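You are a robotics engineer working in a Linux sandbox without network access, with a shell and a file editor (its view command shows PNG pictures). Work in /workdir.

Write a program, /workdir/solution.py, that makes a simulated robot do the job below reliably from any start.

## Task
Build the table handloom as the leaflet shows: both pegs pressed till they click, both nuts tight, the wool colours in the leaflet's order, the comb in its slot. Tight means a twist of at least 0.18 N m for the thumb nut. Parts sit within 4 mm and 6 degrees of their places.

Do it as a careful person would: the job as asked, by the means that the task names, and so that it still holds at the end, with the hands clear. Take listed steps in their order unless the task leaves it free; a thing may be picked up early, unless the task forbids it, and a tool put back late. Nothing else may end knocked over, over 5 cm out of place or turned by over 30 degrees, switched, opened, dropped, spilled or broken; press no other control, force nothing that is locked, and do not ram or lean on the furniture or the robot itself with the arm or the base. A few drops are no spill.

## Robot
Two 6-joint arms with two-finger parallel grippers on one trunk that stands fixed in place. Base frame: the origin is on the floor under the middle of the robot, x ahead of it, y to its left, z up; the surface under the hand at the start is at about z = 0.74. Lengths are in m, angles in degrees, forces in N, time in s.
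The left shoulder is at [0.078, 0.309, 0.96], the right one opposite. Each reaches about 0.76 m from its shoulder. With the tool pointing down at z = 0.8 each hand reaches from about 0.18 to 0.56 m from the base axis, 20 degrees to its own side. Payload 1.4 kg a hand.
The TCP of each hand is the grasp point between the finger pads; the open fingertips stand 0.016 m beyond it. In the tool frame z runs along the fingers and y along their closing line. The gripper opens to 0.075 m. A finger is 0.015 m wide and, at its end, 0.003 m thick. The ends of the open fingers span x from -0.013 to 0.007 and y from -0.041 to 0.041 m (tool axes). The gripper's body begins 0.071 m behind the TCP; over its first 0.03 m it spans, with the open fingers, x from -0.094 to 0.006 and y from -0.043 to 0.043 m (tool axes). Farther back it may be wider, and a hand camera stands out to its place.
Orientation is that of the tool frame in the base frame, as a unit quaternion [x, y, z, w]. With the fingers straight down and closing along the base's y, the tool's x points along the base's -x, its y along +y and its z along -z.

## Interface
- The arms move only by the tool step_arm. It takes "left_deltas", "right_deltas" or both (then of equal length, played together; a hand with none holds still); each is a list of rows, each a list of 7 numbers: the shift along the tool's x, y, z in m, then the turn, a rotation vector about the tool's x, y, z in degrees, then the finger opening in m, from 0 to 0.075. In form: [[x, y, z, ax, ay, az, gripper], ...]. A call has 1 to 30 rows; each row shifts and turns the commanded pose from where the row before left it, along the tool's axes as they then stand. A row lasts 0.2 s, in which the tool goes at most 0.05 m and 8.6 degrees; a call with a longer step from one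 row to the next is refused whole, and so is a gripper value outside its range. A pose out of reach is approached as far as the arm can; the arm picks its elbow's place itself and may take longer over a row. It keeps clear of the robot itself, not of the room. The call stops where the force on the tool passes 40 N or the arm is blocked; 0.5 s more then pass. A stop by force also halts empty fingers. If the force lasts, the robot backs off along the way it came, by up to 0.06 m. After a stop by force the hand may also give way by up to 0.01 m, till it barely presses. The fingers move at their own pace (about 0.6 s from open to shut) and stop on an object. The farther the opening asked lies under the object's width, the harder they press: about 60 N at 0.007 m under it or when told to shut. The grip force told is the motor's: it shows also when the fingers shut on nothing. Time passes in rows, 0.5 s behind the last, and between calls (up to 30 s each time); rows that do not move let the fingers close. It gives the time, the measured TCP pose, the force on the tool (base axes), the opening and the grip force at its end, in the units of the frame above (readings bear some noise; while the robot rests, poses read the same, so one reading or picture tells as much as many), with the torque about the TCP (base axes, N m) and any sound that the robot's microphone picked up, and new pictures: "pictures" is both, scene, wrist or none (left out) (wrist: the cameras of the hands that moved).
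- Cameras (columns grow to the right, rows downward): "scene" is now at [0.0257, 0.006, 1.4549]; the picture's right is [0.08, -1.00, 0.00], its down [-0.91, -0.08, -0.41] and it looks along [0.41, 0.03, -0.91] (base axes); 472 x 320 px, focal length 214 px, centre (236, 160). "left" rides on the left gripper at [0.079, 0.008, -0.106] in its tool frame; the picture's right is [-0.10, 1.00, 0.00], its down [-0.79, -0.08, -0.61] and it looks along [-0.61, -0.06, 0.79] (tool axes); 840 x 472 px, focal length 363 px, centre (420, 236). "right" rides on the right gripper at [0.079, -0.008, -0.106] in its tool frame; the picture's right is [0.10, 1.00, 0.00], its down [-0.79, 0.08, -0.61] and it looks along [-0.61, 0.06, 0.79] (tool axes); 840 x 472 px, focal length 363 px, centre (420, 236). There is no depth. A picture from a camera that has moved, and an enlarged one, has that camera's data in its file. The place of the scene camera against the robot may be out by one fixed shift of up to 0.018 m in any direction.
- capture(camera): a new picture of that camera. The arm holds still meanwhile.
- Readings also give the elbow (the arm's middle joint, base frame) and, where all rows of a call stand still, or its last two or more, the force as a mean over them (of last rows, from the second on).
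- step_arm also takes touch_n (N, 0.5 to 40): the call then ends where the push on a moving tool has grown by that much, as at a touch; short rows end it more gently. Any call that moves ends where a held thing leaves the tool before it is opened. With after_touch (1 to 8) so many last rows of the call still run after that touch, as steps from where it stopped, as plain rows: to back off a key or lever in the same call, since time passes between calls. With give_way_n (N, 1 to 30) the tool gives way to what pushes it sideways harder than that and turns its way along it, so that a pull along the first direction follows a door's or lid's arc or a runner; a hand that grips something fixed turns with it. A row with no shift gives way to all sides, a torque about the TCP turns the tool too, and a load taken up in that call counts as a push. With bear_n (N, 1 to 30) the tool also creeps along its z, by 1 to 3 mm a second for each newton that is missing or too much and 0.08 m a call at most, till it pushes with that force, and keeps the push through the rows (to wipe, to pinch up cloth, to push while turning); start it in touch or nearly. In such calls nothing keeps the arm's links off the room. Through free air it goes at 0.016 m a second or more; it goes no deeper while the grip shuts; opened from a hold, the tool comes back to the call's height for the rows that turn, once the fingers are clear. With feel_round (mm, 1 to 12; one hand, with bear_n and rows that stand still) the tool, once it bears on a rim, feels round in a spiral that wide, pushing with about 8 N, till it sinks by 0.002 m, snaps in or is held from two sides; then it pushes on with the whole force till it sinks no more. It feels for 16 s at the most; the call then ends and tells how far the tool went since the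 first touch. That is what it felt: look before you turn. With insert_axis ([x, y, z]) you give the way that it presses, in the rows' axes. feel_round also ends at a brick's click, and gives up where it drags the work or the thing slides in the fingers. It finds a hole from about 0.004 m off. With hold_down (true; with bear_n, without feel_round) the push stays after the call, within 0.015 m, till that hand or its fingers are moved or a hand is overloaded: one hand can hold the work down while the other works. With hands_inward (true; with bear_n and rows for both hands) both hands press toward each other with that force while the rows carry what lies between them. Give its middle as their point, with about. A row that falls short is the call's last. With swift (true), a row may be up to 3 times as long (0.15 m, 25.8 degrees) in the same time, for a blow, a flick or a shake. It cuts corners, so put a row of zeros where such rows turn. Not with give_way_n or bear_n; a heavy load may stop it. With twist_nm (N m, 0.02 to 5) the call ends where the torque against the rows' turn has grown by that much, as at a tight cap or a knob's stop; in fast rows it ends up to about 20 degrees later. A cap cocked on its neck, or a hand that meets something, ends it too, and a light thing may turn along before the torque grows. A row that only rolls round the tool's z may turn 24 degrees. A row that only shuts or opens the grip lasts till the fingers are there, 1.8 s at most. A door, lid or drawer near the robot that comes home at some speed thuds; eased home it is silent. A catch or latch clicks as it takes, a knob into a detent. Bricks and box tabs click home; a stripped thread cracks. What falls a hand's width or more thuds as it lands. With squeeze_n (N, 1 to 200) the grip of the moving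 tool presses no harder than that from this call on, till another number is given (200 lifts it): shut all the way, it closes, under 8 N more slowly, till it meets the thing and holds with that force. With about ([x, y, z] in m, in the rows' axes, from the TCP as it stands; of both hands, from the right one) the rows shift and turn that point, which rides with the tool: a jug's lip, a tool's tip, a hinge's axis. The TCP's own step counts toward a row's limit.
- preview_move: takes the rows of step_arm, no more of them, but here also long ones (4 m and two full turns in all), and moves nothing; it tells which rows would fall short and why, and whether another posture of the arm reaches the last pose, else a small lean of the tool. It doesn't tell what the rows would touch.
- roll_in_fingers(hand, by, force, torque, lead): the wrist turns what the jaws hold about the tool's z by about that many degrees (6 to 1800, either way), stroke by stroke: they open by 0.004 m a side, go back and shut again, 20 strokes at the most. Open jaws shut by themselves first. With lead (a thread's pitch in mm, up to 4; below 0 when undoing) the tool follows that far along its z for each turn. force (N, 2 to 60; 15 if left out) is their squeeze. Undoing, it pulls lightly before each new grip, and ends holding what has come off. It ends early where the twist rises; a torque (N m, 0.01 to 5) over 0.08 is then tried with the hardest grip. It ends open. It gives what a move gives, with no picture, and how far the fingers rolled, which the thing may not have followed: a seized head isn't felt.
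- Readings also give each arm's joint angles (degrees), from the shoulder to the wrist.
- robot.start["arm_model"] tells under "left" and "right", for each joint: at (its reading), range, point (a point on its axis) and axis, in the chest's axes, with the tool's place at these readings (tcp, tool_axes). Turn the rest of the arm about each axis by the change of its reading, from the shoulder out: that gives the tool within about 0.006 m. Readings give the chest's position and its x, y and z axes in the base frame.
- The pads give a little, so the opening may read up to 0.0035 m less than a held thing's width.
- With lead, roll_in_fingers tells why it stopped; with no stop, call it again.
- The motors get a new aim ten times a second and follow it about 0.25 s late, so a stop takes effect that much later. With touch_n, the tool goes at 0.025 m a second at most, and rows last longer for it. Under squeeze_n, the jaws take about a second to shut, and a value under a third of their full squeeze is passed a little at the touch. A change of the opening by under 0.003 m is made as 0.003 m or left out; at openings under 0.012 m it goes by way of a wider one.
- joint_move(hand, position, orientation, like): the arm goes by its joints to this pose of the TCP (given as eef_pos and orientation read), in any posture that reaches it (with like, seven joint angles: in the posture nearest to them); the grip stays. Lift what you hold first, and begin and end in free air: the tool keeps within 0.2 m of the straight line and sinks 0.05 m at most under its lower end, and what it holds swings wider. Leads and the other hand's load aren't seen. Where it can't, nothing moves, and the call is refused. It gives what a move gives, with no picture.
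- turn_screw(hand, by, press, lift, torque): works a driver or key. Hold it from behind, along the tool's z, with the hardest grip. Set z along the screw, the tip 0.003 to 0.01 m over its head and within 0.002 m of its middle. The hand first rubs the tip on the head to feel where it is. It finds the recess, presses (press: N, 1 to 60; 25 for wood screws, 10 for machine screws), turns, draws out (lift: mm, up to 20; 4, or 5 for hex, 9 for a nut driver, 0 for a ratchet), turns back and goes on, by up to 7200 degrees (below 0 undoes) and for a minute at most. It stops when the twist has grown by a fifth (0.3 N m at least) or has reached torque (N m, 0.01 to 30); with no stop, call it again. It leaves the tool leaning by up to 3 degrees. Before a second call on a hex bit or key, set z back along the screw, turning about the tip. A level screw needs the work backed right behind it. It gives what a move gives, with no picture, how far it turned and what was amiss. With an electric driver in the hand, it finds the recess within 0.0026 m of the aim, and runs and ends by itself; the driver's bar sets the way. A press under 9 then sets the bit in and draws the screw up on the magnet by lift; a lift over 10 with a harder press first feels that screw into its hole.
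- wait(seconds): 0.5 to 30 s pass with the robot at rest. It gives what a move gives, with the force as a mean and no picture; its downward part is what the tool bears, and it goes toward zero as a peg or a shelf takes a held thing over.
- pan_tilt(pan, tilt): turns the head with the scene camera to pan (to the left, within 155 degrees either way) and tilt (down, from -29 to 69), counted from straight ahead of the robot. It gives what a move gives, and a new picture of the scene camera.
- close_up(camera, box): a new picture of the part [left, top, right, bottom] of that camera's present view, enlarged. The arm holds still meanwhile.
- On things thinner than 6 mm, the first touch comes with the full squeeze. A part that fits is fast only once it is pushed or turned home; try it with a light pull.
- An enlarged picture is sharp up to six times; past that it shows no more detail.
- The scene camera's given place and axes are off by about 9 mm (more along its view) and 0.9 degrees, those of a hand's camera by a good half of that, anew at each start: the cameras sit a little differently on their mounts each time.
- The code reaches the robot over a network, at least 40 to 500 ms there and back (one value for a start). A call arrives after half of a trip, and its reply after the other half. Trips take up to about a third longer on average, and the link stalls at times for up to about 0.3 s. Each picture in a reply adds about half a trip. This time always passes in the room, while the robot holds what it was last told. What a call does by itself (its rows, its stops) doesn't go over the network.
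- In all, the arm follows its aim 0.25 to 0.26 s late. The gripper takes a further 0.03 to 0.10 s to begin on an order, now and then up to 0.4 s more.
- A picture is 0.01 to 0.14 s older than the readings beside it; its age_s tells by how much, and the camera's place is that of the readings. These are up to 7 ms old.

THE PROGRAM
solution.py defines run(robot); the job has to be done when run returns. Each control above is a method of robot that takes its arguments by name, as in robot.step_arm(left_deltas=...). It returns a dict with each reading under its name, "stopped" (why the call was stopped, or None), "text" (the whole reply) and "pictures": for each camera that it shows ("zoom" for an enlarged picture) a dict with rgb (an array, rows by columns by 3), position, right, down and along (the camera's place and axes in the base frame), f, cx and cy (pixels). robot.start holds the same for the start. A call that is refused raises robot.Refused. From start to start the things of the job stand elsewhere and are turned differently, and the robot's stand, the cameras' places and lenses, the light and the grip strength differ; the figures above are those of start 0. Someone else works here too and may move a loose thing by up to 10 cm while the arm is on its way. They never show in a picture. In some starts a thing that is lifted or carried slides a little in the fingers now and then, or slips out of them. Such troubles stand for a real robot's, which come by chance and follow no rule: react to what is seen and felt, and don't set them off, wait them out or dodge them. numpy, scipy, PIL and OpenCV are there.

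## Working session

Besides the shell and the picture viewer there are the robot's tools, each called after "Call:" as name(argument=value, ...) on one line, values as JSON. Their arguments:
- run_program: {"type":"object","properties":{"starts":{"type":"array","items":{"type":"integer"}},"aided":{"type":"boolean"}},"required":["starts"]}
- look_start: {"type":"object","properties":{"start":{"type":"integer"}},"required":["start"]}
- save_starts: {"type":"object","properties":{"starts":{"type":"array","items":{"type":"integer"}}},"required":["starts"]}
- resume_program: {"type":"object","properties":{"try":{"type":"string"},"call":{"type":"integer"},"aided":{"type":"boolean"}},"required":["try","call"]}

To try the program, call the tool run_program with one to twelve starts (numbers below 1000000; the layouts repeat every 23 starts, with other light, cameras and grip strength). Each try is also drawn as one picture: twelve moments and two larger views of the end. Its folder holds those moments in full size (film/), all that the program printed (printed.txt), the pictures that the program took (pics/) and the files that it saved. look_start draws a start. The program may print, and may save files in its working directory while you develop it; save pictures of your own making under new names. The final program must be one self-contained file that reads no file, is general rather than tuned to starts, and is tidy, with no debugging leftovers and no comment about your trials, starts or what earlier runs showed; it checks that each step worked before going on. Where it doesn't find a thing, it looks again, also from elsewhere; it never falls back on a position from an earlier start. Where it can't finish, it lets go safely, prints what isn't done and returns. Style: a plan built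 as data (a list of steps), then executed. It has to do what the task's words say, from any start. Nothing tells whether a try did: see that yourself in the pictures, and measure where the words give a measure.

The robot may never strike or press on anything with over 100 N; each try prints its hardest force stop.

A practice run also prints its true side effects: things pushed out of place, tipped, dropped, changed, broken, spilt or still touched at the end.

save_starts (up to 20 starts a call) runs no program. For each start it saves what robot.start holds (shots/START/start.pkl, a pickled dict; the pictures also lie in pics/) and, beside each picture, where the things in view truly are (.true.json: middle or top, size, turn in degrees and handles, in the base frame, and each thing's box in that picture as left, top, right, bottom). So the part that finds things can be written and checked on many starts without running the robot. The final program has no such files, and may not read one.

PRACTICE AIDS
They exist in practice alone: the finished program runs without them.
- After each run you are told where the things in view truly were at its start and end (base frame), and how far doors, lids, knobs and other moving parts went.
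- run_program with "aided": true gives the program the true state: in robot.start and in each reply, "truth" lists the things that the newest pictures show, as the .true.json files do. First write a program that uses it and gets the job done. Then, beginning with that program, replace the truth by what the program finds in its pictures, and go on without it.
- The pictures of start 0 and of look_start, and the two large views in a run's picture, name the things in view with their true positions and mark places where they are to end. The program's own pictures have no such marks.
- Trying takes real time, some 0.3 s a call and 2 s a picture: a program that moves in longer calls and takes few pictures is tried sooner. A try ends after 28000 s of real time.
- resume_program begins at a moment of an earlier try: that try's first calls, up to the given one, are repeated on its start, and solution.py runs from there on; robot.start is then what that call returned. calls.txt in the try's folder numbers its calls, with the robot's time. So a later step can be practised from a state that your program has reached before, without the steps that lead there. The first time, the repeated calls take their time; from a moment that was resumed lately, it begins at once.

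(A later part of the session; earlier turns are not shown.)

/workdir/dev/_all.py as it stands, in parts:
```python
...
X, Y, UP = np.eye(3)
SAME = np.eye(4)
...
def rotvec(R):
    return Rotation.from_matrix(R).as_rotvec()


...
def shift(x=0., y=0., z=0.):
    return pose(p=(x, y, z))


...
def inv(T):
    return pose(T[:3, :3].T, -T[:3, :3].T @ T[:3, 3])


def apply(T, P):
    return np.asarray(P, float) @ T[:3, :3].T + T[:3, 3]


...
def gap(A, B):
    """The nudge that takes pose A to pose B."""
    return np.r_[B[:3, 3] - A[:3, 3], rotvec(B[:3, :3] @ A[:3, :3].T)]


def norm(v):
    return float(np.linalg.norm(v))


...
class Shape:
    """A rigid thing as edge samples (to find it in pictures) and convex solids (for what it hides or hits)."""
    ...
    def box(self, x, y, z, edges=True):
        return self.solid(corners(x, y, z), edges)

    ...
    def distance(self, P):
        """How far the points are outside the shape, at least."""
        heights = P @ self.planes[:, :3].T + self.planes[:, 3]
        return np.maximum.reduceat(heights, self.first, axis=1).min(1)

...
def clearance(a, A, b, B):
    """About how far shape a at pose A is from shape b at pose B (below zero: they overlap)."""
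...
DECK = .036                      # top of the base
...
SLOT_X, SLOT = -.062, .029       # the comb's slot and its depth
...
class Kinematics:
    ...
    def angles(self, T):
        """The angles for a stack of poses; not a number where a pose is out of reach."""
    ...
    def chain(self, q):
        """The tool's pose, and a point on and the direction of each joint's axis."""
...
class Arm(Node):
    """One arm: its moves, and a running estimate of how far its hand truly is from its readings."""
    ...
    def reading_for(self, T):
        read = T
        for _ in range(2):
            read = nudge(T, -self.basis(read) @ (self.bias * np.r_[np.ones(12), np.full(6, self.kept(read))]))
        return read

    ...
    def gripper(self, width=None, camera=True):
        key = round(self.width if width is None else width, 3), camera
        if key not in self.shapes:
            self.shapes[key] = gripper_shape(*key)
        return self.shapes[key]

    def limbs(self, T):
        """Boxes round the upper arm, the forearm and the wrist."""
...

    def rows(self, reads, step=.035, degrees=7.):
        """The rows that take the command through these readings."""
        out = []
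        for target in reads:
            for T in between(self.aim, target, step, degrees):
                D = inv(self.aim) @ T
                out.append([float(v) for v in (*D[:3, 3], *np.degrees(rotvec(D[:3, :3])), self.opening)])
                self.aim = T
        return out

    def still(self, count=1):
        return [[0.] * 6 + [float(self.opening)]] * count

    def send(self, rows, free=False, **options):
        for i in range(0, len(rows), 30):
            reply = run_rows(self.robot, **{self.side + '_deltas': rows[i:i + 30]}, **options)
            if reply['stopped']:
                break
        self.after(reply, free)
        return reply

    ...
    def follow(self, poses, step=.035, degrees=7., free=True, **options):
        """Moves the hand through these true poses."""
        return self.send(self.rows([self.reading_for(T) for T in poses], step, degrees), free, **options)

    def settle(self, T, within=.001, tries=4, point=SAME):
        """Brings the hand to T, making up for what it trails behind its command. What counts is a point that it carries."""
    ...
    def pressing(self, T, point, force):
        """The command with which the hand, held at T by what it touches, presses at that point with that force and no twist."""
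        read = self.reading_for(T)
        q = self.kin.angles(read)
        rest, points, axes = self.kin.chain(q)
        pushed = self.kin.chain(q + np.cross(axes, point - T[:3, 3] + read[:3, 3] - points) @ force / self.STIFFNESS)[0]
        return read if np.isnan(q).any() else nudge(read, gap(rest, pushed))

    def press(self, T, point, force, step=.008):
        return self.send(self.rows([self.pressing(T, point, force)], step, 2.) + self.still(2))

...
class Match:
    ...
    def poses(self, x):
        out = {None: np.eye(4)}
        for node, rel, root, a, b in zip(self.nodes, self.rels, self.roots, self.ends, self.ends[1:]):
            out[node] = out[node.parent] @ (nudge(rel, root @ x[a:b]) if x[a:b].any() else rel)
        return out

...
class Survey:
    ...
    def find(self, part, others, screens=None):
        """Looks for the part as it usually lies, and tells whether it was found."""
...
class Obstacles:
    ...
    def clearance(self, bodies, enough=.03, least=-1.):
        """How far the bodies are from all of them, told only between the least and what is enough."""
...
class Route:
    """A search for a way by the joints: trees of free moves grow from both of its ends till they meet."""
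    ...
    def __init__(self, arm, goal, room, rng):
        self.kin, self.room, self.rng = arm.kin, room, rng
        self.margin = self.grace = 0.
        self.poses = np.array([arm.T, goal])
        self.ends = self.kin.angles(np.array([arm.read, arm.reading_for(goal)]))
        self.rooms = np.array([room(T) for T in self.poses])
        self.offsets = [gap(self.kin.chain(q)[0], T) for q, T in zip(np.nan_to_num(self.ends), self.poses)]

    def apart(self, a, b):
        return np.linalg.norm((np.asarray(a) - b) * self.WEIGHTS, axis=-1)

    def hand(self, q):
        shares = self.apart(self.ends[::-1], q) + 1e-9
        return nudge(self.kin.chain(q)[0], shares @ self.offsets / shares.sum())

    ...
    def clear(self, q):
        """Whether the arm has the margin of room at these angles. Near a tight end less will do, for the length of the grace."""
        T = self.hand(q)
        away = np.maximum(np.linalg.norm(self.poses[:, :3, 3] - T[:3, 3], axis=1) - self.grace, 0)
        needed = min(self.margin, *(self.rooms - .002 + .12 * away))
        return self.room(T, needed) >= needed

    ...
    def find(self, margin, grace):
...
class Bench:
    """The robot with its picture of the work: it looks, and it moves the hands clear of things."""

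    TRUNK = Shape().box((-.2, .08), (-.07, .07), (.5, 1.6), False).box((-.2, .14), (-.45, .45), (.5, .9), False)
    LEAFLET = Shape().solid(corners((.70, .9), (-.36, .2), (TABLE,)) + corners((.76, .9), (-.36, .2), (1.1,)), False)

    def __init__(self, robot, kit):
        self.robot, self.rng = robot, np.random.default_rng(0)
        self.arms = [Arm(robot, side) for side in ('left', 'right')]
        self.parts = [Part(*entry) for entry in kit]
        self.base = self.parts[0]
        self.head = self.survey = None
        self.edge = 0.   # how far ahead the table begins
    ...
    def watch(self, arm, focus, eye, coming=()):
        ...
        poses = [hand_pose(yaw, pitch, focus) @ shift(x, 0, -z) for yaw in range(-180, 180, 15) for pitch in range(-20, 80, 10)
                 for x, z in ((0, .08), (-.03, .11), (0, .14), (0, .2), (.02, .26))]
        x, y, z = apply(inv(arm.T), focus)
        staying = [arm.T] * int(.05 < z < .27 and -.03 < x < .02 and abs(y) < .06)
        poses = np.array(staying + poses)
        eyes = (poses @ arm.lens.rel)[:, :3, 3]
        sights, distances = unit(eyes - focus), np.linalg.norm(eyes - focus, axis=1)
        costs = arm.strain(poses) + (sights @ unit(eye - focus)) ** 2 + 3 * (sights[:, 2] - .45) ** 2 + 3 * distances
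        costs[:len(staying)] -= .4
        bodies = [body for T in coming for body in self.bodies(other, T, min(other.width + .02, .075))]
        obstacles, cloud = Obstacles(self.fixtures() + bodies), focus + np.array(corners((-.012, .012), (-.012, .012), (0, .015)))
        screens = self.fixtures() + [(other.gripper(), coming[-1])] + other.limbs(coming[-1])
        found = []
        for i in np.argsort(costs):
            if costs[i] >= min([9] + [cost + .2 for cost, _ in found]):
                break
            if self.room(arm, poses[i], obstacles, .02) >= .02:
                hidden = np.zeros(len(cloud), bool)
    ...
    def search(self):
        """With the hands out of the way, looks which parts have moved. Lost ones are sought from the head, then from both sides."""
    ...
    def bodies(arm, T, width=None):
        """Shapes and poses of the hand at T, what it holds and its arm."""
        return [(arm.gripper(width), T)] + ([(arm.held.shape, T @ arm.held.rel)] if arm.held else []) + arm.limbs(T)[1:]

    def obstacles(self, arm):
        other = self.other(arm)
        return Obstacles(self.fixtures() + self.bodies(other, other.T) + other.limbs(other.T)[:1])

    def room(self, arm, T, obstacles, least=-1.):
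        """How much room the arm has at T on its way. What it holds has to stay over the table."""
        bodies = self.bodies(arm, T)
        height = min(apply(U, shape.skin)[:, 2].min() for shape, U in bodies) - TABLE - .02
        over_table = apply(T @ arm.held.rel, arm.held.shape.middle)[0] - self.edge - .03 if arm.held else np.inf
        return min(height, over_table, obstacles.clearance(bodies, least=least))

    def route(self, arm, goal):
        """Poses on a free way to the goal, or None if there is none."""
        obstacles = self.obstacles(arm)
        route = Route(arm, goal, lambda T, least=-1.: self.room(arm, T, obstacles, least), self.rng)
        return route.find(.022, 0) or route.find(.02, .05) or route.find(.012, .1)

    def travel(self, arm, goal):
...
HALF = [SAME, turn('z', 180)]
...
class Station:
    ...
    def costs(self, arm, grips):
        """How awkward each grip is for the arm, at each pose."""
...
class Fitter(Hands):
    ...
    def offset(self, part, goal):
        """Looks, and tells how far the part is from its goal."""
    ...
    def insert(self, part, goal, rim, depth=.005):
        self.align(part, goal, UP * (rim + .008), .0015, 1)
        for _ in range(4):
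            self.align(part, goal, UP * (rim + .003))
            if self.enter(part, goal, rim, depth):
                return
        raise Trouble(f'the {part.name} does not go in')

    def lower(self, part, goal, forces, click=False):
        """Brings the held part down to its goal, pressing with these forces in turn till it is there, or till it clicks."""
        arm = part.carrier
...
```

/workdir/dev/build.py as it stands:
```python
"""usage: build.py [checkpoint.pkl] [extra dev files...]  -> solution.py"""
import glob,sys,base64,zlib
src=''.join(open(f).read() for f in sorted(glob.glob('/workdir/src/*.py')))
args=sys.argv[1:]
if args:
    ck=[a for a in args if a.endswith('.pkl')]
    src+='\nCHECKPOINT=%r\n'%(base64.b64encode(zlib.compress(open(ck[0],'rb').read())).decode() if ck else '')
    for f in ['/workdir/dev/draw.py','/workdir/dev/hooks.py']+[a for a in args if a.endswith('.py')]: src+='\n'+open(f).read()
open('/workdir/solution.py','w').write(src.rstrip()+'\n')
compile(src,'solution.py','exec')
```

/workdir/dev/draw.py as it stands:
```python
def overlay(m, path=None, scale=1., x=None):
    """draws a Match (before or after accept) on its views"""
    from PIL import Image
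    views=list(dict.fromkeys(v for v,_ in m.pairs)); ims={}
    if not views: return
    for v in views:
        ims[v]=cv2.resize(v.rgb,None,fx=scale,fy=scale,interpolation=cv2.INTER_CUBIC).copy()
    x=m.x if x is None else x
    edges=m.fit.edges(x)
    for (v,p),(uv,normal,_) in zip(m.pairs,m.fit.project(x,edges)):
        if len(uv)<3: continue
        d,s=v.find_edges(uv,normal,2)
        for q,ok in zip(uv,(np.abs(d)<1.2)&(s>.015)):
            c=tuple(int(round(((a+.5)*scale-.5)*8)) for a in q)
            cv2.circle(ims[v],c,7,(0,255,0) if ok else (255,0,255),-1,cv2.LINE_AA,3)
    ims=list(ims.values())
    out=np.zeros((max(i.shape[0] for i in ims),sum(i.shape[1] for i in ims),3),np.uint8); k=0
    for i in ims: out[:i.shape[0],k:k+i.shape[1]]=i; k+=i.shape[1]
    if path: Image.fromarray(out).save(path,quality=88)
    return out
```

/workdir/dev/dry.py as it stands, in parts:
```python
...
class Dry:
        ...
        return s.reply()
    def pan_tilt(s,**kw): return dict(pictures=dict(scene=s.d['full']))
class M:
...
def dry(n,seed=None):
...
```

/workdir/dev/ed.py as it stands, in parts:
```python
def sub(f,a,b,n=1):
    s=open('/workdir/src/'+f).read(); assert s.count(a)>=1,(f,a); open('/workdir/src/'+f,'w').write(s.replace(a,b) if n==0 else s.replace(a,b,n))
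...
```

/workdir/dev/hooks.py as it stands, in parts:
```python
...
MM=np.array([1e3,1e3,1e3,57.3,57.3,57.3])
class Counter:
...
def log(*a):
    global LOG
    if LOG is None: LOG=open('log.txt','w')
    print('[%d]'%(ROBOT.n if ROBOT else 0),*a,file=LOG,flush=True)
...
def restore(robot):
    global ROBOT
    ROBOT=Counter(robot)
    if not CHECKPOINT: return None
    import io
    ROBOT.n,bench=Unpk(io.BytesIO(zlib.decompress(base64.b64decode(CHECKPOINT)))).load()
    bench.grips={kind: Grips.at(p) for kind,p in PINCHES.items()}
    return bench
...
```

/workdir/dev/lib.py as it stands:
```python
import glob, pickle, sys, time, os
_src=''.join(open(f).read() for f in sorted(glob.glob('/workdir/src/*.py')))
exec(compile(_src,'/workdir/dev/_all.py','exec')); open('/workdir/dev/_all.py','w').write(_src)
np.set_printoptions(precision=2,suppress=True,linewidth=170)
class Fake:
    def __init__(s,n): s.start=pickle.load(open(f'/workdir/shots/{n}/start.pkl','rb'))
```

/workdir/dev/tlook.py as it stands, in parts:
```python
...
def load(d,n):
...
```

```bash
cd /workdir && cat > dev/body2.py <<'EOF'
exec(open('/workdir/dev/lib.py').read())
import collections
d=pickle.load(open('/workdir/runs/032_start0/guard.pkl','rb'))
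arms={s:Arm(Fake(0),s) for s in('left','right')}
def clr(a,A,b,B):
    T=inv(B)@A
    return min(b.distance(apply(T,a.skin)).min(),a.distance(apply(inv(T),b.skin)).min())
print(collections.Counter((re.search(r'row \d+: ([^;]*)',t) or [0,t])[1] for s,T,p,t in d))
SH=Shape().box((0,.12),(.24,.36),(.9,1.0),False).box((0,.12),(-.36,-.24),(.9,1.0),False)
def closest(s,T):
    a=arms[s]; L=a.limbs(T); mine=dict(hand=(a.gripper(.075),T),fore=L[1],neck=L[2],wrist=L[3])
    out=[(clr(*v,Bench.TRUNK,SAME),k,'trunk') for k,v in mine.items()]+[(clr(*mine['hand'],*L[0]),'hand','upper'),(clr(*mine['hand'],SH,SAME),'hand','shoulder'),(clr(*L[0],Bench.TRUNK,SAME),'upper','trunk')]
    return min(out)
out=collections.defaultdict(list); ok=[]
for s,T,p,t in d:
    m=re.search(r'row (\d+): the arm would meet the rob',t)
    if m:
        k=int(m[1])-1; a,b=closest(s,p[k-1] if k else T),closest(s,p[k])
        out[b[1:]].append(int(1000*b[0]))
        if b[0]>.012:
            arm=arms[s]; q=arm.kin.angles(p[k]); _,P,_=arm.kin.chain(q)
            print(s,b,np.degrees(q).round(0),'tcp',p[k][:3,3],'cam',apply(p[k],(.079,0,-.106)),'body',apply(p[k],(-.08,0,-.09)),'neck',P[3],'elbow',P[2])
    elif 'every row' in t: ok.append(int(1000*min(closest(s,U)[0] for U in p[-8:])))
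for k,v in out.items(): print(k,len(v),sorted(v)[::max(1,len(v)//25)],max(v))
print(sorted(ok)[::6])
EOF
python dev/body2.py | cut -c1-260 | tail -50
```

```text
Counter({'every row is in reach': 364, "the arm would meet the robot's body": 176})
left (np.float64(0.01606235658339014), 'hand', 'trunk') [ 18.  13. 134.  56.   6.  31.] tcp [0.18 0.38 0.84] cam [0.15 0.4  0.97] body [0.28 0.36 0.89] neck [0.31 0.38 1.05] elbow [0.13 0.32 1.22]
left (np.float64(0.014991745272339485), 'hand', 'trunk') [-11.  17. 132.  58. -12. -49.] tcp [0.19 0.2  0.84] cam [0.19 0.17 0.97] body [0.28 0.27 0.89] neck [0.33 0.25 1.04] elbow [0.15 0.28 1.21]
left (np.float64(0.014109375919992478), 'hand', 'trunk') [-55.  23. 138. -37. -44.  16.] tcp [ 0.2  -0.09  0.84] cam [0.22 0.03 0.81] body [ 0.23 -0.05  0.95] neck [0.21 0.09 0.99] elbow [0.13 0.2  1.2 ]
left (np.float64(0.014162576282999967), 'hand', 'trunk') [-22.  15. 143.  30. -27. -54.] tcp [0.19 0.13 0.81] cam [0.16 0.13 0.94] body [0.27 0.2  0.86] neck [0.28 0.21 1.01] elbow [0.14 0.27 1.22]
right (np.float64(0.020701344438292135), 'hand', 'trunk') [ 29.  16. 129.  62.   9. -69.] tcp [ 0.2  -0.24  0.84] cam [ 0.26 -0.31  0.93] body [ 0.24 -0.15  0.91] neck [ 0.31 -0.17  1.05] elbow [ 0.14 -0.26  1.21]
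right (np.float64(0.018558859534873295), 'hand', 'trunk') [ 52.  32. 101.  52.  50. -78.] tcp [0.2  0.04 0.85] cam [ 0.29 -0.05  0.86] body [0.23 0.05 0.97] neck [ 0.29 -0.    1.06] elbow [ 0.16 -0.18  1.18]
right (np.float64(0.017288915675740812), 'hand', 'trunk') [-15.   6. 137.  55. -12. -82.] tcp [ 0.2  -0.42  0.85] cam [ 0.21 -0.48  0.97] body [ 0.26 -0.33  0.91] neck [ 0.29 -0.36  1.06] elbow [ 0.11 -0.31  1.22]
right (np.float64(0.019598764767936344), 'hand', 'trunk') [ 45.  38. 105.  64.  18.  59.] tcp [ 0.18 -0.06  0.83] cam [ 0.17 -0.02  0.95] body [ 0.3  -0.07  0.87] neck [ 0.33 -0.03  1.01] elbow [ 0.19 -0.17  1.17]
right (np.float64(0.019006920876502492), 'hand', 'trunk') [ 48.  32. 110.  48.  26.  28.] tcp [ 0.18 -0.03  0.83] cam [ 0.16 -0.07  0.95] body [ 0.29 -0.02  0.88] neck [ 0.3  -0.03  1.03] elbow [ 0.17 -0.18  1.18]
right (np.float64(0.015050650218002254), 'hand', 'shoulder') [ 27.  25. 126.  56.   8.  -1.] tcp [ 0.19 -0.21  0.82] cam [ 0.17 -0.23  0.95] body [ 0.29 -0.17  0.86] neck [ 0.33 -0.16  1.01] elbow [ 0.18 -0.24  1.2 ]
('hand', 'trunk') 110 [-69, -60, -51, -42, -37, -32, -30, -26, -23, -22, -20, -19, -15, -13, -10, -9, -7, -5, -3, 1, 2, 4, 4, 7, 9, 11, 16, 19] 20
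('hand', 'shoulder') 38 [-36, -31, -30, -30, -28, -26, -24, -22, -22, -22, -22, -21, -21, -20, -19, -19, -18, -18, -18, -18, -17, -16, -15, -14, -13, -12, -11, -10, -7, -7, -7, -6, -6, -6, -2, 1, 10, 15] 15
('hand', 'upper') 17 [-38, -35, -32, -32, -31, -30, -28, -27, -27, -25, -23, -22, -21, -21, -19, -10, 5] 5
('wrist', 'trunk') 7 [-69, -69, -69, -69, -67, -11, -6] -6
('neck', 'trunk') 3 [-69, -69, -22] -22
('fore', 'trunk') 1 [-37] -37
[-69, -69, -67, -62, -57, -51, -47, -36, -31, -28, -24, -22, -19, -17, -16, -13, -9, -8, -6, -5, -3, -1, -1, 0, 2, 4, 7, 9, 10, 12, 13, 15, 16, 18, 20, 22, 23, 24, 25, 27, 27, 28, 30, 31, 33, 34, 34, 35, 37, 37, 38, 38, 40, 41, 42, 44, 45, 48, 50, 52, 57]
```

```bash
cd /workdir && cat > /tmp/e.py <<'EOF'
exec(open('/workdir/dev/ed.py').read())
sub('60_bench',"""    TRUNK = Shape().box((-.2, .08), (-.07, .07), (.5, 1.6), False).box((-.2, .14), (-.45, .45), (.5, .9), False)
""","""    TRUNK = (Shape().box((-.2, .08), (-.07, .07), (.5, 1.6), False).box((-.2, .155), (-.45, .45), (.5, .9), False)
             .box((0, .12), (.24, .36), (.9, 1), False).box((0, .12), (-.36, -.24), (.9, 1), False))
""")
sub('60_bench',"""        return min(height, over_table, obstacles.clearance(bodies, least=least))
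""","""        own = [clearance(*bodies[0], *upper_arm) + .012 for upper_arm in arm.limbs(T)[:1]]
        return min(height, over_table, *own, obstacles.clearance(bodies, least=least))
""")
sub('60_bench','''        """Poses on a free way to the goal, or None if there is none."""
''','''        """Poses on a free way to the goal that the robot says it can go, or None if there is none."""
''')
sub('60_bench',"""        return route.find(.022, 0) or route.find(.02, .05) or route.find(.012, .1)
""","""        for _ in range(4):
            path = route.find(.022, 0) or route.find(.02, .05) or route.find(.012, .1)
            barred = arm.barred(path) if path else []
            if not barred:
                return path
            route.barred += list(arm.kin.angles(barred))
        return None
""")
sub('60_bench',"""        self.margin = self.grace = 0.
""","""        self.margin, self.grace, self.barred = 0., 0., []
""")
sub('60_bench',"""        T = self.hand(q)
        away =""","""        if any(self.apart(q, bar) < min(.6, .7 * self.apart(self.ends, bar).min()) for bar in self.barred):
            return False
        T = self.hand(q)
        away =""")
sub('60_bench',"""        costs[:len(staying)] -= .4
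""","""        costs += .04 * np.nan_to_num(np.linalg.norm((arm.kin.angles(poses) - arm.kin.angles(arm.read)) * Route.WEIGHTS, axis=1))
        costs[:len(staying)] -= .3
""")
sub('40_arm',"""    def rows(self, reads, step=.035, degrees=7.):""","""    def row(self, A, B):
        D = inv(A) @ B
        return [float(v) for v in (*D[:3, 3], *np.degrees(rotvec(D[:3, :3])), self.opening)]

    def barred(self, poses):
        \"\"\"The readings that the robot would fall short of on its way through these true poses.\"\"\"
        reads = [self.reading_for(T) for T in poses[::-(len(poses) + 29) // 30][::-1]]
        reply = self.robot.preview_move(**{self.side + '_deltas': list(map(self.row, [self.aim] + reads, reads))})
        short = re.search(r'fall short: row (\\d+)', reply['text'])
        return [reads[int(short[1]) - 1]] if short else []

    def rows(self, reads, step=.035, degrees=7.):""")
sub('40_arm',"""                D = inv(self.aim) @ T
                out.append([float(v) for v in (*D[:3, 3], *np.degrees(rotvec(D[:3, :3])), self.opening)])
""","""                out.append(self.row(self.aim, T))
""")
EOF
cat dev/ed.py; python /tmp/e.py; python -c "
for n in (1,29,30,31,60,61,90,91):
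    p=list(range(n)); a=p[::-(len(p) + 29) // 30][::-1]; print(n,len(a),a[-1])"
```

```text
def sub(f,a,b,n=1):
    s=open('/workdir/src/'+f).read(); assert s.count(a)>=1,(f,a); open('/workdir/src/'+f,'w').write(s.replace(a,b) if n==0 else s.replace(a,b,n))
def between(f,a,b,new):
    s=open('/workdir/src/'+f).read(); i=s.index(a); j=s.index(b,i) if b else len(s); open('/workdir/src/'+f,'w').write(s[:i]+new+s[j:])
1 1 0
29 15 28
30 15 29
31 16 30
60 20 59
61 21 60
90 23 89
91 23 90Traceback (most recent call last):
  File "/tmp/e.py", line 2, in <module>
    sub('60_bench',"""    TRUNK = Shape().box((-.2, .08), (-.07, .07), (.5, 1.6), False).box((-.2, .14), (-.45, .45), (.5, .9), False)
    ~~~^^^^^^^^^^^^^^^^^^^^^^^^^^^^^^^^^^^^^^^^^^^^^^^^^^^^^^^^^^^^^^^^^^^^^^^^^^^^^^^^^^^^^^^^^^^^^^^^^^^^^^^^^^^^^^^^^^^^^^^^^^^^^^^
    ""","""    TRUNK = (Shape().box((-.2, .08), (-.07, .07), (.5, 1.6), False).box((-.2, .155), (-.45, .45), (.5, .9), False)
    ^^^^^^^^^^^^^^^^^^^^^^^^^^^^^^^^^^^^^^^^^^^^^^^^^^^^^^^^^^^^^^^^^^^^^^^^^^^^^^^^^^^^^^^^^^^^^^^^^^^^^^^^^^^^^^^^^^^^^^^^^
                 .box((0, .12), (.24, .36), (.9, 1), False).box((0, .12), (-.36, -.24), (.9, 1), False))
                 ^^^^^^^^^^^^^^^^^^^^^^^^^^^^^^^^^^^^^^^^^^^^^^^^^^^^^^^^^^^^^^^^^^^^^^^^^^^^^^^^^^^^^^^
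    """)
    ^^^^
  File "<string>", line 2, in sub
FileNotFoundError: [Errno 2] No such file or directory: '/workdir/src/60_bench'
```

```bash
cd /workdir && sed -i "s/sub('\([0-9a-z_]*\)',/sub('\1.py',/; s|poses\[::-(len(poses) + 29) // 30\]|poses[::len(poses) // -30]|" /tmp/e.py && python /tmp/e.py && python - <<'EOF'
s=open('/workdir/dev/dry.py').read()
s=s.replace("    def pan_tilt(s,**kw)","    def preview_move(s,**kw):\n        assert all(len(v)<=30 for v in kw.values()); return dict(text='every row is in reach')\n    def pan_tilt(s,**kw)")
open('/workdir/dev/dry.py','w').write(s)
EOF
(python dev/dry.py 3 10 > /tmp/d1.txt 2>&1 &  python dev/dry.py 8 6 > /tmp/d2.txt 2>&1; wait); cat /tmp/d1.txt /tmp/d2.txt
```

```text
3 75s bas:l19 r30 399,0 | upr:l9 r58 @50 w31 | upr:l9 <r 3s 61> r58 @9 w31 | peg:<r 3s 31> r0 <r 4s 52> @0 w31 | peg:r0 @0 w37 | rod:r10 <r 6s 51> @45 w22 | rod:r10 <r 4s 54> @45 w22 | rod:r20 @20 w25 | rai:l30 @30 w22 | nut:l40 @39 w25 | nut:10/96 | nut:l20 @19 w31 | nut:9/96 | bob:r39 @39 w25 | bob:r39 @40 w31 | bob:r40 @39 w31 | bob:r39 @39 w32 | bob:r29 @29 w25 | bob:r29 @29 w26 | com:l0 r78 <r 4s 52> @0 w37(12s)
10 63s bas:l9 r30 375,14 | upr:l0 r79 @49 w31 | upr:l30 <r 4s 66> <r 3s 45> r74 @10 w31 | peg:<r 3s 32> r0 @0 w37 | peg:r0 @0 w37 | rod:r10 <r 5s 63> @45 w25 | rod:r10 @45 w25 | rod:r20 @19 w22 | rai:l20 @19 w22 | nut:l40 @40 w22 | nut:10/96 | nut:l9 @10 w25 | nut:9/96 | bob:r39 @40 w25 | bob:r39 @40 w25 | bob:r40 @40 w26 | bob:r29 @30 w26 | bob:r30 @30 w25 | bob:r29 @30 w26 | com:l9 r72 @0 w37
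8 70s bas:l9 r39 375,63 | upr:l9 r65 @59 w37 | upr:l29 <r 7s None> r74 @9 w31 | peg:r10 <r 5s 52> @9 w37 | peg:r0 @0 w37 | rod:r10 <r 4s 70> @45 w25 | rod:r10 @45 w25 | rod:r20 @20 w22 | rai:l19 @19 w22 | nut:<l 3s 45> l29 @29 w25 | nut:19/96 | nut:l9 @10 w25 | nut:9/96 | bob:r39 @40 w25 | bob:r39 @39 w25 | bob:r40 @40 w26 | bob:r40 @39 w27 | bob:r39 @39 w25 | bob:r29 @29 w26 | com:l0 <r 3s 52> r85 @9 w37
6 52s bas:l9 r39 375,83 | upr:l0 r83 @50 w22 | upr:l29 r74 @9 w31 | peg:r19 @20 w37 | peg:r0 @0 w37 | rod:r10 <r 3s 53> @45 w22 | rod:r0 @45 w31 | rod:r0 @45 w25 | rai:l19 <r 0s 71> @20 w22 | nut:l30 @30 w25 | nut:19/96 | nut:r19 l19 @19 w25 | nut:9/96 | bob:r39 @40 w25 | bob:r39 @40 w25 | bob:r40 @40 w26 | bob:r39 @40 w27 | bob:r39 @40 w25 | bob:r39 @39 w26 | com:l0 r88 @9 w37
```

```bash
cd /workdir && for r in 031_start6 031_start9 031_start11 028_start2 028_start5 028_start7 027_start0 027_start1; do echo "== $r"; grep -E 'offset comb|confirm \(.comb|STEP 21' runs/$r/log.txt | cut -c1-90 | head -24 | sed 's/   offset comb//' | paste - - - | cut -c1-200; done
```

```text
== 031_start6
[1323] ##### STEP 21 ('slot_comb',)	[1366]  [ 2.4  1.5 53.8  0.4  0.3 -0.3]	[1370]  [ 1.   0.2 37.8  0.1  0.4  0.1]
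[1373]  [ 0.8  0.2 37.8  0.1  0.7  0.2]	[1382]  [-0.1  0.1 32.2  0.1  0.1  0.3]	[1386]  [ 0.1  0.6 28.5  0.2 -0.1  0.3]
[1390]  [-0.9 -0.1 28.2  0.1  0.2 -0.1]	[1394]  [-0.3 -1.1 25.4 -0.8 -0.2 -0.2]	[1397]  [-0.3 -1.  25.3 -0.7 -0.2 -0.2]
[1402]  [-0.7  0.7 13.   0.4  0.2  0.4]	[1405]  [-0.3  1.1 13.   0.8 -0.1  0.2]	[1409]  [-0.6  0.9  6.7  0.6  0.4  0.5]
[1415]  [ 0.9  0.   7.1  0.3 -0.  -0.2]	[1421]  [ 0.4  0.   6.6 -0.2  0.3  0. ]	[1425]  [ 0.6  0.1  3.7 -0.2  0.2  0.4]
[1429]  [ 0.2  0.6  3.5  0.5  0.1 -0.1]	[1433]  [ 0.1  0.4  3.7  0.2 -0.  -0.1]	[1437]  [ 0.3  0.6  3.6  0.3 -0.2  0.5]
[1441]  [ 0.1  0.6  3.7  0.1 -0.1  0.3]	[1445]  [-0.   0.7  3.7  0.1 -0.1  0.1]	[1449]  [-0.2  0.9  3.8  0.2  0.  -0.1]
[1453]  [-0.2  0.9  3.8  0.2 -0.  -0.2]	[1457]  [-0.1  0.8  3.7  0.2 -0.1 -0.4]	[1462]  [ 0.3  0.3  8.  -0.1 -0.3  0.2]
== 031_start9
[1316] ##### STEP 21 ('slot_comb',)	[1357]  [ 0.2  2.2 52.4  0.4 -0.6 -0.3]	[1361]  [ 0.1  1.  38.  -0.2  0.   0.3]
[1364]  [ 0.   0.8 38.1 -0.2  0.2  0.3]	[1369]  [ 0.1  0.1 31.9 -0.   0.2 -0. ]	[1373]  [-0.2 -0.9 23.1  0.   0.1 -0. ]
[1376]  [-0.3 -0.9 23.1  0.1  0.1 -0.2]	[1380]  [ 0.7  0.5 12.5  0.3  0.1 -0.2]	[1383]  [ 0.7  0.6 12.2  0.4  0.1 -0.1]
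[1388]  [ 0.9  0.3  3.4  0.5 -0.1 -0. ]	[1395]  [ 0.7 -1.2  7.9 -1.3 -0.2 -0.1]	[1404]  [-1.4  0.5  8.5 -0.   0.4  0.3]
[1408]  [-1.3  1.2  3.5  1.5  0.5  0.3]	[1412]  [-0.5 -0.1  0.8  0.   0.8 -0.4]	[1417]  [-0.5  0.4  0.7  0.4  0.5 -0.3]
[1423]    confirm ('comb', 0) True [-0.   0.   0.2  0.2  0.1 -0.2]		
== 031_start11
[1243] ##### STEP 21 ('slot_comb',)	[1283]  [-0.4  2.6 53.8  1.1  0.  -0. ]	[1287]  [-0.1  0.6 39.  -0.5  0.6  0.2]
[1290]  [-0.1  0.6 38.9 -0.6  0.6  0.2]	[1298]  [-0.  -1.  33.1 -0.2 -0.   0.3]	[1304]  [ 0.3  0.1 32.3  0.2 -0.2 -0.2]
[1308]  [ 1.1  1.2 27.9  0.2 -0.3 -0.3]	[1312]  [-0.6 -0.8 24.5  0.7 -0.2  0.2]	[1315]  [-0.7 -0.7 24.5  0.8 -0.2  0.2]
[1319]  [ 0.7  0.7 15.3  0.7 -0.2 -0. ]	[1322]  [ 0.7  0.6 15.2  0.6 -0.2  0.1]	[1326]  [-1.2  0.3  7.7  0.6  0.4  0.5]
[1330]  [0.8 0.6 7.  0.6 0.3 0.1]	[1337]  [-1.1  0.1  6.4 -0.9  0.1  0.2]	[1341]  [-0.8  0.5  4.4  0.3 -0.2  0.3]
[1345]  [-1.1  0.6  4.5  0.1  0.1  0. ]	[1349]  [-0.4  0.6  1.6  0.1  0.1 -0.3]	[1353]  [-0.6  0.5  1.5 -0.2  0.6  0.2]
[1358]  [-0.6  0.5  1.3  0.2  0.3  0.3]	[1364]    confirm ('comb', 0) True [-0.2 -0.3 -0.   0.4  0.4  0. ]	
== 028_start2
[1257] ##### STEP 21 ('slot_comb',)	[1299]  [ 2.6 -2.8 55.2  0.6  0.3  0.1]	[1304]  [-0.  -0.1 37.1  0.3  0.5  0.2]
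[1307]  [-0.2 -0.1 37.   0.2  0.7  0.3]	[1314]  [-0.4  0.2 32.1 -0.1  0.1  0.1]	[1318]  [ 0.3  1.  26.8  0.1 -0.1 -0.1]
[1322]  [-0.4 -0.1 24.6 -0.  -0.2  0.3]	[1327]  [-1.1  0.8  0.6  0.6  0.6  0.8]	[1333]    confirm ('comb', 0) True [ 0.1  0.7  0.2  0.6 -0.   0.5]
== 028_start5
[1229] ##### STEP 21 ('slot_comb',)	[1272]  [ 4.7 -0.5 50.7  1.3  0.1  0.1]	[1277]  [ 0.4  1.1 37.3  0.1  0.2  0.5]
[1280]  [ 0.3  1.1 37.3  0.1  0.3  0.6]	[1284]  [-0.4  0.8 32.   0.   0.4  0.2]	[1293]  [ 0.4  1.6 33.   0.3  0.2 -0.1]
[1298]  [ 0.5 -0.5 31.4  0.1 -0.1  0. ]	[1302]  [ 3.6 -2.1 27.5 -1.8 -2.1 -0.4]	[1306]  [-1.2  1.3 25.9  2.   1.2  0.4]
[1311]  [-1.4 -0.1  3.7  1.2  0.7  0.8]	[1315]  [-1.6  0.   3.9  0.3  0.3  0.6]	[1319]  [-1.5  0.1  4.   0.4  0.2  0.5]
[1329]  [-1.1 -1.8 45.2 -0.6 -0.3 -0.3]	[1334]  [-1.1  0.7 37.6  0.1 -0.4 -0.1]	[1337]  [-1.2  0.5 37.5 -0.1 -0.4 -0.3]
[1343]  [-0.1  0.4 31.5 -0.4  0.2 -0.2]	[1347]  [-0.9 -0.9 21.1 -0.   0.1 -0.3]	[1352]  [ 0.6  1.   3.7  1.3  0.1 -0.1]
[1356]  [ 0.4  0.9  4.   0.9  0.3 -0. ]	[1360]  [0.7 0.6 4.  0.3 0.  0.1]	[1371]  [-0.4 -2.2 46.8 -0.5  0.3 -0.2]
[1376]  [ 0.  -0.1 37.9 -0.  -0.2 -0. ]	[1379]  [ 0.  -0.2 37.9 -0.3 -0.3  0. ]	[1385]  [-0.5  0.5 31.4 -0.4 -0.2 -0.2]
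== 028_start7
[1329] ##### STEP 21 ('slot_comb',)	[1370]  [-1.5 -2.3 54.2 -0.3  0.2  0.6]	[1375]  [ 2.5  1.2 37.9  0.6  0.1 -0.5]
[1378]  [ 2.4  1.1 37.9  0.6  0.2 -0.6]	[1386]  [ 1.1 -0.8 31.9  0.2 -0.1 -0.1]	[1391]  [ 0.1 -0.6 32.4 -0.2 -0.1  0.2]
[1395]  [-0.8  2.5 26.4  2.7  0.6  0.4]	[1399]  [-0.9  0.4 24.5 -1.7 -0.3  0.1]	[1404]  [-1.6  1.1  4.3  0.1  0.4  0.6]
[1408]  [-1.7  1.2  4.2  0.3  0.3  0.6]	[1412]  [-1.8  1.3  4.2  0.5  0.4  0.6]	[1422]  [ 0.1 -2.7 44.3 -2.  -0.9 -0.9]
[1426]  [ 0.1  0.3 39.  -0.4 -0.3 -0.2]	[1429]  [ 0.1  0.2 39.  -0.4 -0.3 -0.3]	[1434]  [ 0.4 -0.1 32.3  0.2 -0.1  0.1]
[1438]  [-0.3 -0.6 24.6  0.4 -0.1 -0.3]	[1443]  [-1.4  0.4  0.4  1.   0.8  0.7]	[1449]    confirm ('comb', 0) True [-0.8 -0.4 -0.2  0.5  0.2  0.1]
== 027_start0
[1284] ##### STEP 21 ('slot_comb',)	[1328]  [-1.5 -1.  50.3  0.1  2.2  0.8]	[1332]  [ 0.5 -1.  34.5  0.2  0.3  0.3]
[1335]  [ 0.1 -1.  34.5  0.2  0.6  0.5]	[1340]  [ 1.1 -0.1 28.  -0.  -0.9  0. ]	[1349]  [-2.8 -0.1 25.6 -0.3  0.3  0.1]
[1358]  [ 1.1  1.1 27.7  0.3 -0.8 -0. ]	[1362]  [ 1.3  1.  21.4 -0.  -2.6 -0.4]	[1366]  [-0.5 -1.1 21.1 -0.   0.5 -0.3]
[1370]  [-0.2 -1.  18.6 -0.   0.5  0.4]	[1375]  [ 1.8 -0.7 -1.8  0.  -1.2 -0.2]	[1381]    confirm ('comb', 0) True [ 0.7 -0.4  2.4  0.2  0.1  0.3]
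== 027_start1
[1299] ##### STEP 21 ('slot_comb',)	[1392]  [ -1.9 -11.2  41.6  -3.2  -0.    0. ]	[1396]  [-0.5  0.9 33.6  0.   0.1  0.1]
[1399]  [-0.5  0.8 34.3 -0.2  0.1  0.2]	[1404]  [-0.2  0.1 25.6  0.2  0.2  0. ]	[1408]  [-0.5  0.7 20.9  0.5  1.1  0.2]
[1413]  [-0.9 -0.7 -3.4  0.4  0.6 -0.2]	[1419]    confirm ('comb', 0) True [-1.7 -0.1 -0.5  0.3  0.5 -0. ]	
```

```bash
cd /workdir && cat > dev/m9.py <<'EOF'

def run(robot):
    b=restore(robot); rng=np.random.default_rng(1)
    arm=[a for a in b.arms if a.held][0]; part=arm.held
    place=lambda:b.base.T@shift(SLOT_X,0,DECK-SLOT)
    turned=min(HALF,key=lambda U:norm(gap(place()@U,part.T)[3:])); goal=lambda:place()@turned
    B0=b.base.T
    def say(tag):
        e=b.offset(part,goal); log('>>>',tag,e*MM,'base',gap(B0,b.base.T)*MM,'F',arm.force); return e
    def sway(side,down,n=2):
        e=gap(goal(),part.T); T=shift(z=e[2]-.002)@goal(); R=b.base.T[:3,:3]
        a=np.arange(1,12*n+1)*np.pi/6
        path=[arm.pressing(T@inv(part.rel),T[:3,3],R@(side*np.sin(t),side*.6*np.sin(t/2+.5)*np.sin(t/2/n),-down)) for t in a]
        return arm.send(arm.rows(path,.004,2.)+arm.still(2))
    for trial in range(14):
        arm.follow([arm.T],.01,2.,free=False)
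        arm.follow([shift(z=.014)@goal()@inv(part.rel)],.004,1.,free=False)
        off=np.r_[rng.choice([-1,1])*.0012,rng.uniform(-.001,.001),0]
        arm.settle(shift(*off)@shift(z=.009)@goal()@inv(part.rel),.001,3,part.rel)
        arm.follow([shift(*off)@shift(z=.0)@goal()@inv(part.rel)],.004,1.,free=False)
        arm.press(shift(*off)@shift(z=.003)@goal()@inv(part.rel),part.T[:3,3],-UP*1.5)
        e=say('trial %d'%trial)
        if e[2]<.002: continue
        if trial%3==2:
            d=inv(arm.T)[:3,:3]@-UP
            r=arm.send(arm.still(4),bear_n=6,feel_round=3,insert_axis=[float(v) for v in d]); arm.aim=arm.read
            e=say('   feel')
        else:
            for side,down in ((1.5,1.5),(2.5,2),(3.5,2.5)):
                sway(side,down); e=say('   sway %.1f'%side)
                if e[2]<.002: break
EOF
python dev/build.py runs/031_start6/ck_1441_look.pkl dev/m9.py
```

```text
(no output)
```

Call:
resume_program(try="031_start6", call=1441, aided=true)

```text
start 6: the program ran to its end; ended at 2774 s after 184 calls; force stops 0; side effects: loom comb is still touched; picture: runs/033_start6/film.png
truly, at the start (base frame, m): loom base middle [0.592, 0.119, 0.767], turned -83.0 degrees; warp beam middle [0.471, -0.103, 0.757], turned 2.0 degrees; red heddle rod middle [0.473, -0.15, 0.754], turned 2.0 degrees; warp beam middle [0.474, -0.196, 0.757], turned 2.0 degrees; loom upright middle [0.535, 0.531, 0.754], turned -94.0 degrees; loom upright middle [0.522, 0.444, 0.754], turned -94.0 degrees; bobbin rail middle [0.472, 0.354, 0.766], turned -8.0 degrees; red wool bobbin middle [0.581, -0.247, 0.764], turned -88.0 degrees; blue wool bobbin middle [0.421, -0.252, 0.764], turned -88.0 degrees; cream wool bobbin middle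 [0.503, -0.31, 0.764], turned -88.0 degrees; green wool bobbin middle [0.583, -0.307, 0.764], turned -88.0 degrees; yellow wool bobbin middle [0.423, -0.312, 0.764], turned -88.0 degrees; black wool bobbin middle [0.501, -0.249, 0.764], turned -88.0 degrees; small beating comb middle [0.357, 0.462, 0.755], turned 172.0 degrees; warping peg middle [0.341, -0.254, 0.77], turned -88.0 degrees; thumb nut middle [0.357, 0.566, 0.755], turned -98.0 degrees
truly, at the end (base frame, m): loom base middle [0.379, 0.08, 0.767], turned -92.0 degrees; warp beam middle [0.386, 0.081, 0.801], turned 88.0 degrees; red heddle rod middle [0.387, 0.079, 0.845], turned 88.0 degrees; warp beam middle [0.387, 0.081, 0.889], turned 88.0 degrees; loom upright middle [0.397, -0.03, 0.843], turned -92.0 degrees; loom upright middle [0.404, 0.19, 0.843], turned -92.0 degrees; bobbin rail middle [0.414, 0.079, 0.932], turned -92.0 degrees; small beating comb middle [0.317, 0.083, 0.79], turned -93.0 degrees; warping peg middle [0.322, 0.167, 0.8], turned -89.0 degrees; thumb nut middle [0.417, 0.189, 0.935], turned 167.0 degrees; warping peg middle [0.316, -0.003, 0.8], turned -75.0 degrees; thumb nut middle [0.411, -0.03, 0.935], turned -90.0 degrees; right loom tray middle [0.465, -0.213, 0.747], turned -88.0 degrees; left loom tray middle [0.467, 0.456, 0.747], turned -98.0 degrees
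```

```bash
cd /workdir && grep -E '>>>|call' runs/033_start6/log.txt | cut -c1-300
```

```text
[1449] >>> trial 0 [-0.6  0.3  0.9 -0.1 -0.1 -0.2] base [-0.  -0.   0.1  0.  -0.   0. ] F [-0.8 -0.3  0.9]
[1458] >>> trial 1 [-0.9  0.4  0.9  0.  -0.   0.3] base [ 0.1  0.1  0.2  0.1 -0.   0. ] F [ 2.1  4.3 -0.3]
[1466] >>> trial 2 [0.1 1.1 3.7 0.  0.1 0.1] base [-0.   0.   0.2  0.1 -0.1  0. ] F [0.3 0.9 1.2]
[1467]   call 1467 step_arm {'bear_n': 6, 'feel_round': 3, 'insert_axis': [0.14726977535973107, 0.01937457358810555, 0.9889065876834745]} | the right tool went since the first touch: [-0.0005, -0.0004, -0.0005]
[1470] >>>    feel [-0.2  1.9  3.2  1.3 -0.  -0.7] base [ 0.   0.1  0.2  0.  -0.1  0. ] F [ 0.4 -0.6  6.8]
[1480] >>> trial 3 [ 0.1  1.   3.7  0.2 -0.1 -0. ] base [ 0.1  0.1  0.2  0.1 -0.2  0. ] F [-0.6  0.9  4.3]
[1485] >>>    sway 1.5 [ 0.1  0.7  3.7  0.  -0.3  0.3] base [ 0.1  0.1  0.3  0.1 -0.2  0. ] F [0.7 1.2 4. ]
[1490] >>>    sway 2.5 [ 0.   0.6  3.6  0.2 -0.5 -0.1] base [ 0.1 -0.   0.3  0.1 -0.2  0. ] F [-0.6 -1.5  3.6]
[1496] >>>    sway 3.5 [-0.7  0.4  0.7  0.4 -0.  -0.1] base [ 0.1 -0.   0.3  0.1 -0.2  0. ] F [-0.9  0.1  4.1]
[1506] >>> trial 4 [-0.8  0.3  0.9  0.  -0.1  0.1] base [ 0.1  0.   0.4  0.1 -0.2  0. ] F [1.3 0.8 1. ]
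[1516] >>> trial 5 [ 0.2  0.2  3.6  0.3 -0.2  0.1] base [ 0.1  0.   0.4  0.1 -0.2  0. ] F [-0.7 -0.6  0.7]
[1517]   call 1517 step_arm {'bear_n': 6, 'feel_round': 3, 'insert_axis': [0.14673568783573143, 0.0254106472639219, 0.9888492993985499]} | the right tool went since the first touch: [-0.0005, -0.0002, -0.0005]
[1520] >>>    feel [-0.1  1.2  3.4  1.8 -0.4 -0.6] base [ 0.1  0.   0.3  0.1 -0.2  0. ] F [-0.8 -0.8  6.5]
[1530] >>> trial 6 [ 0.1  0.5  3.8 -0.  -0.7 -0.1] base [ 0.1  0.1  0.4  0.1 -0.2  0. ] F [0.4 0.  4.9]
[1535] >>>    sway 1.5 [-0.6  0.5  3.7  0.3  0.1 -0.5] base [ 0.1  0.   0.4  0.1 -0.3  0. ] F [0.  0.9 4.8]
[1540] >>>    sway 2.5 [-0.7  0.4  0.7  0.3  0.3 -0.5] base [ 0.1  0.   0.4  0.1 -0.3  0.1] F [-0.7 -0.8  3.6]
[1550] >>> trial 7 [-1.7  0.3  3.9  0.3 -0.1  0.2] base [ 0.1  0.   0.5  0.1 -0.3  0.1] F [1.1 1.1 1.5]
[1555] >>>    sway 1.5 [-0.9  0.4  0.9 -0.1  0.1  0.1] base [ 0.1 -0.   0.5  0.2 -0.3  0. ] F [-0.6  1.2 -0.7]
[1565] >>> trial 8 [-0.8  0.5  0.9 -0.1 -0.   0.1] base [ 0.1 -0.   0.5  0.2 -0.3  0. ] F [-0.4  0.5  1.3]
[1575] >>> trial 9 [-1.8  0.2  4.6 -0.1  0.   0.4] base [ 0.1  0.   0.6  0.2 -0.3  0.1] F [ 0.   1.  -0.5]
[1580] >>>    sway 1.5 [-0.8  0.4  0.9 -0.   0.5 -0.3] base [ 0.1 -0.   0.6  0.2 -0.3  0.1] F [0.6 2.  0.5]
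[1590] >>> trial 10 [-0.9  0.4  1.4  0.3  0.   0.4] base [ 0.1 -0.1  0.6  0.2 -0.3  0.1] F [ 0.6  1.8 -1.2]
[1598] >>> trial 11 [-1.   0.5  2.9  0.5 -0.1  0.2] base [ 0.1 -0.   0.6  0.2 -0.3  0.1] F [ 1.4  2.6 -0.4]
[1599]   call 1599 step_arm {'bear_n': 6, 'feel_round': 3, 'insert_axis': [0.14032031996261987, 0.033384277999206874, 0.9895431763132214]} | the right tool went since the first touch: [-0.0001, -0.0004, -0.0002]
[1602] >>>    feel [-0.2  0.6  0.5  0.9 -0.8 -0. ] base [ 0.1  0.   0.6  0.3 -0.4  0.1] F [-0.2 -2.5  5.3]
[1612] >>> trial 12 [-0.9  0.4  0.8  0.1 -0.   0.4] base [ 0.1 -0.1  0.6  0.3 -0.3  0.1] F [0.8 1.4 1.6]
[1620] >>> trial 13 [-1.8  0.5  3.9  0.4  0.1 -0. ] base [ 0.1 -0.   0.6  0.3 -0.3  0.1] F [0.4 2.4 1.5]
[1625] >>>    sway 1.5 [-0.7  0.4  0.8  0.2  0.2 -0.3] base [ 0.1 -0.   0.6  0.3 -0.4  0.1] F [0.2 1.6 1. ]
```

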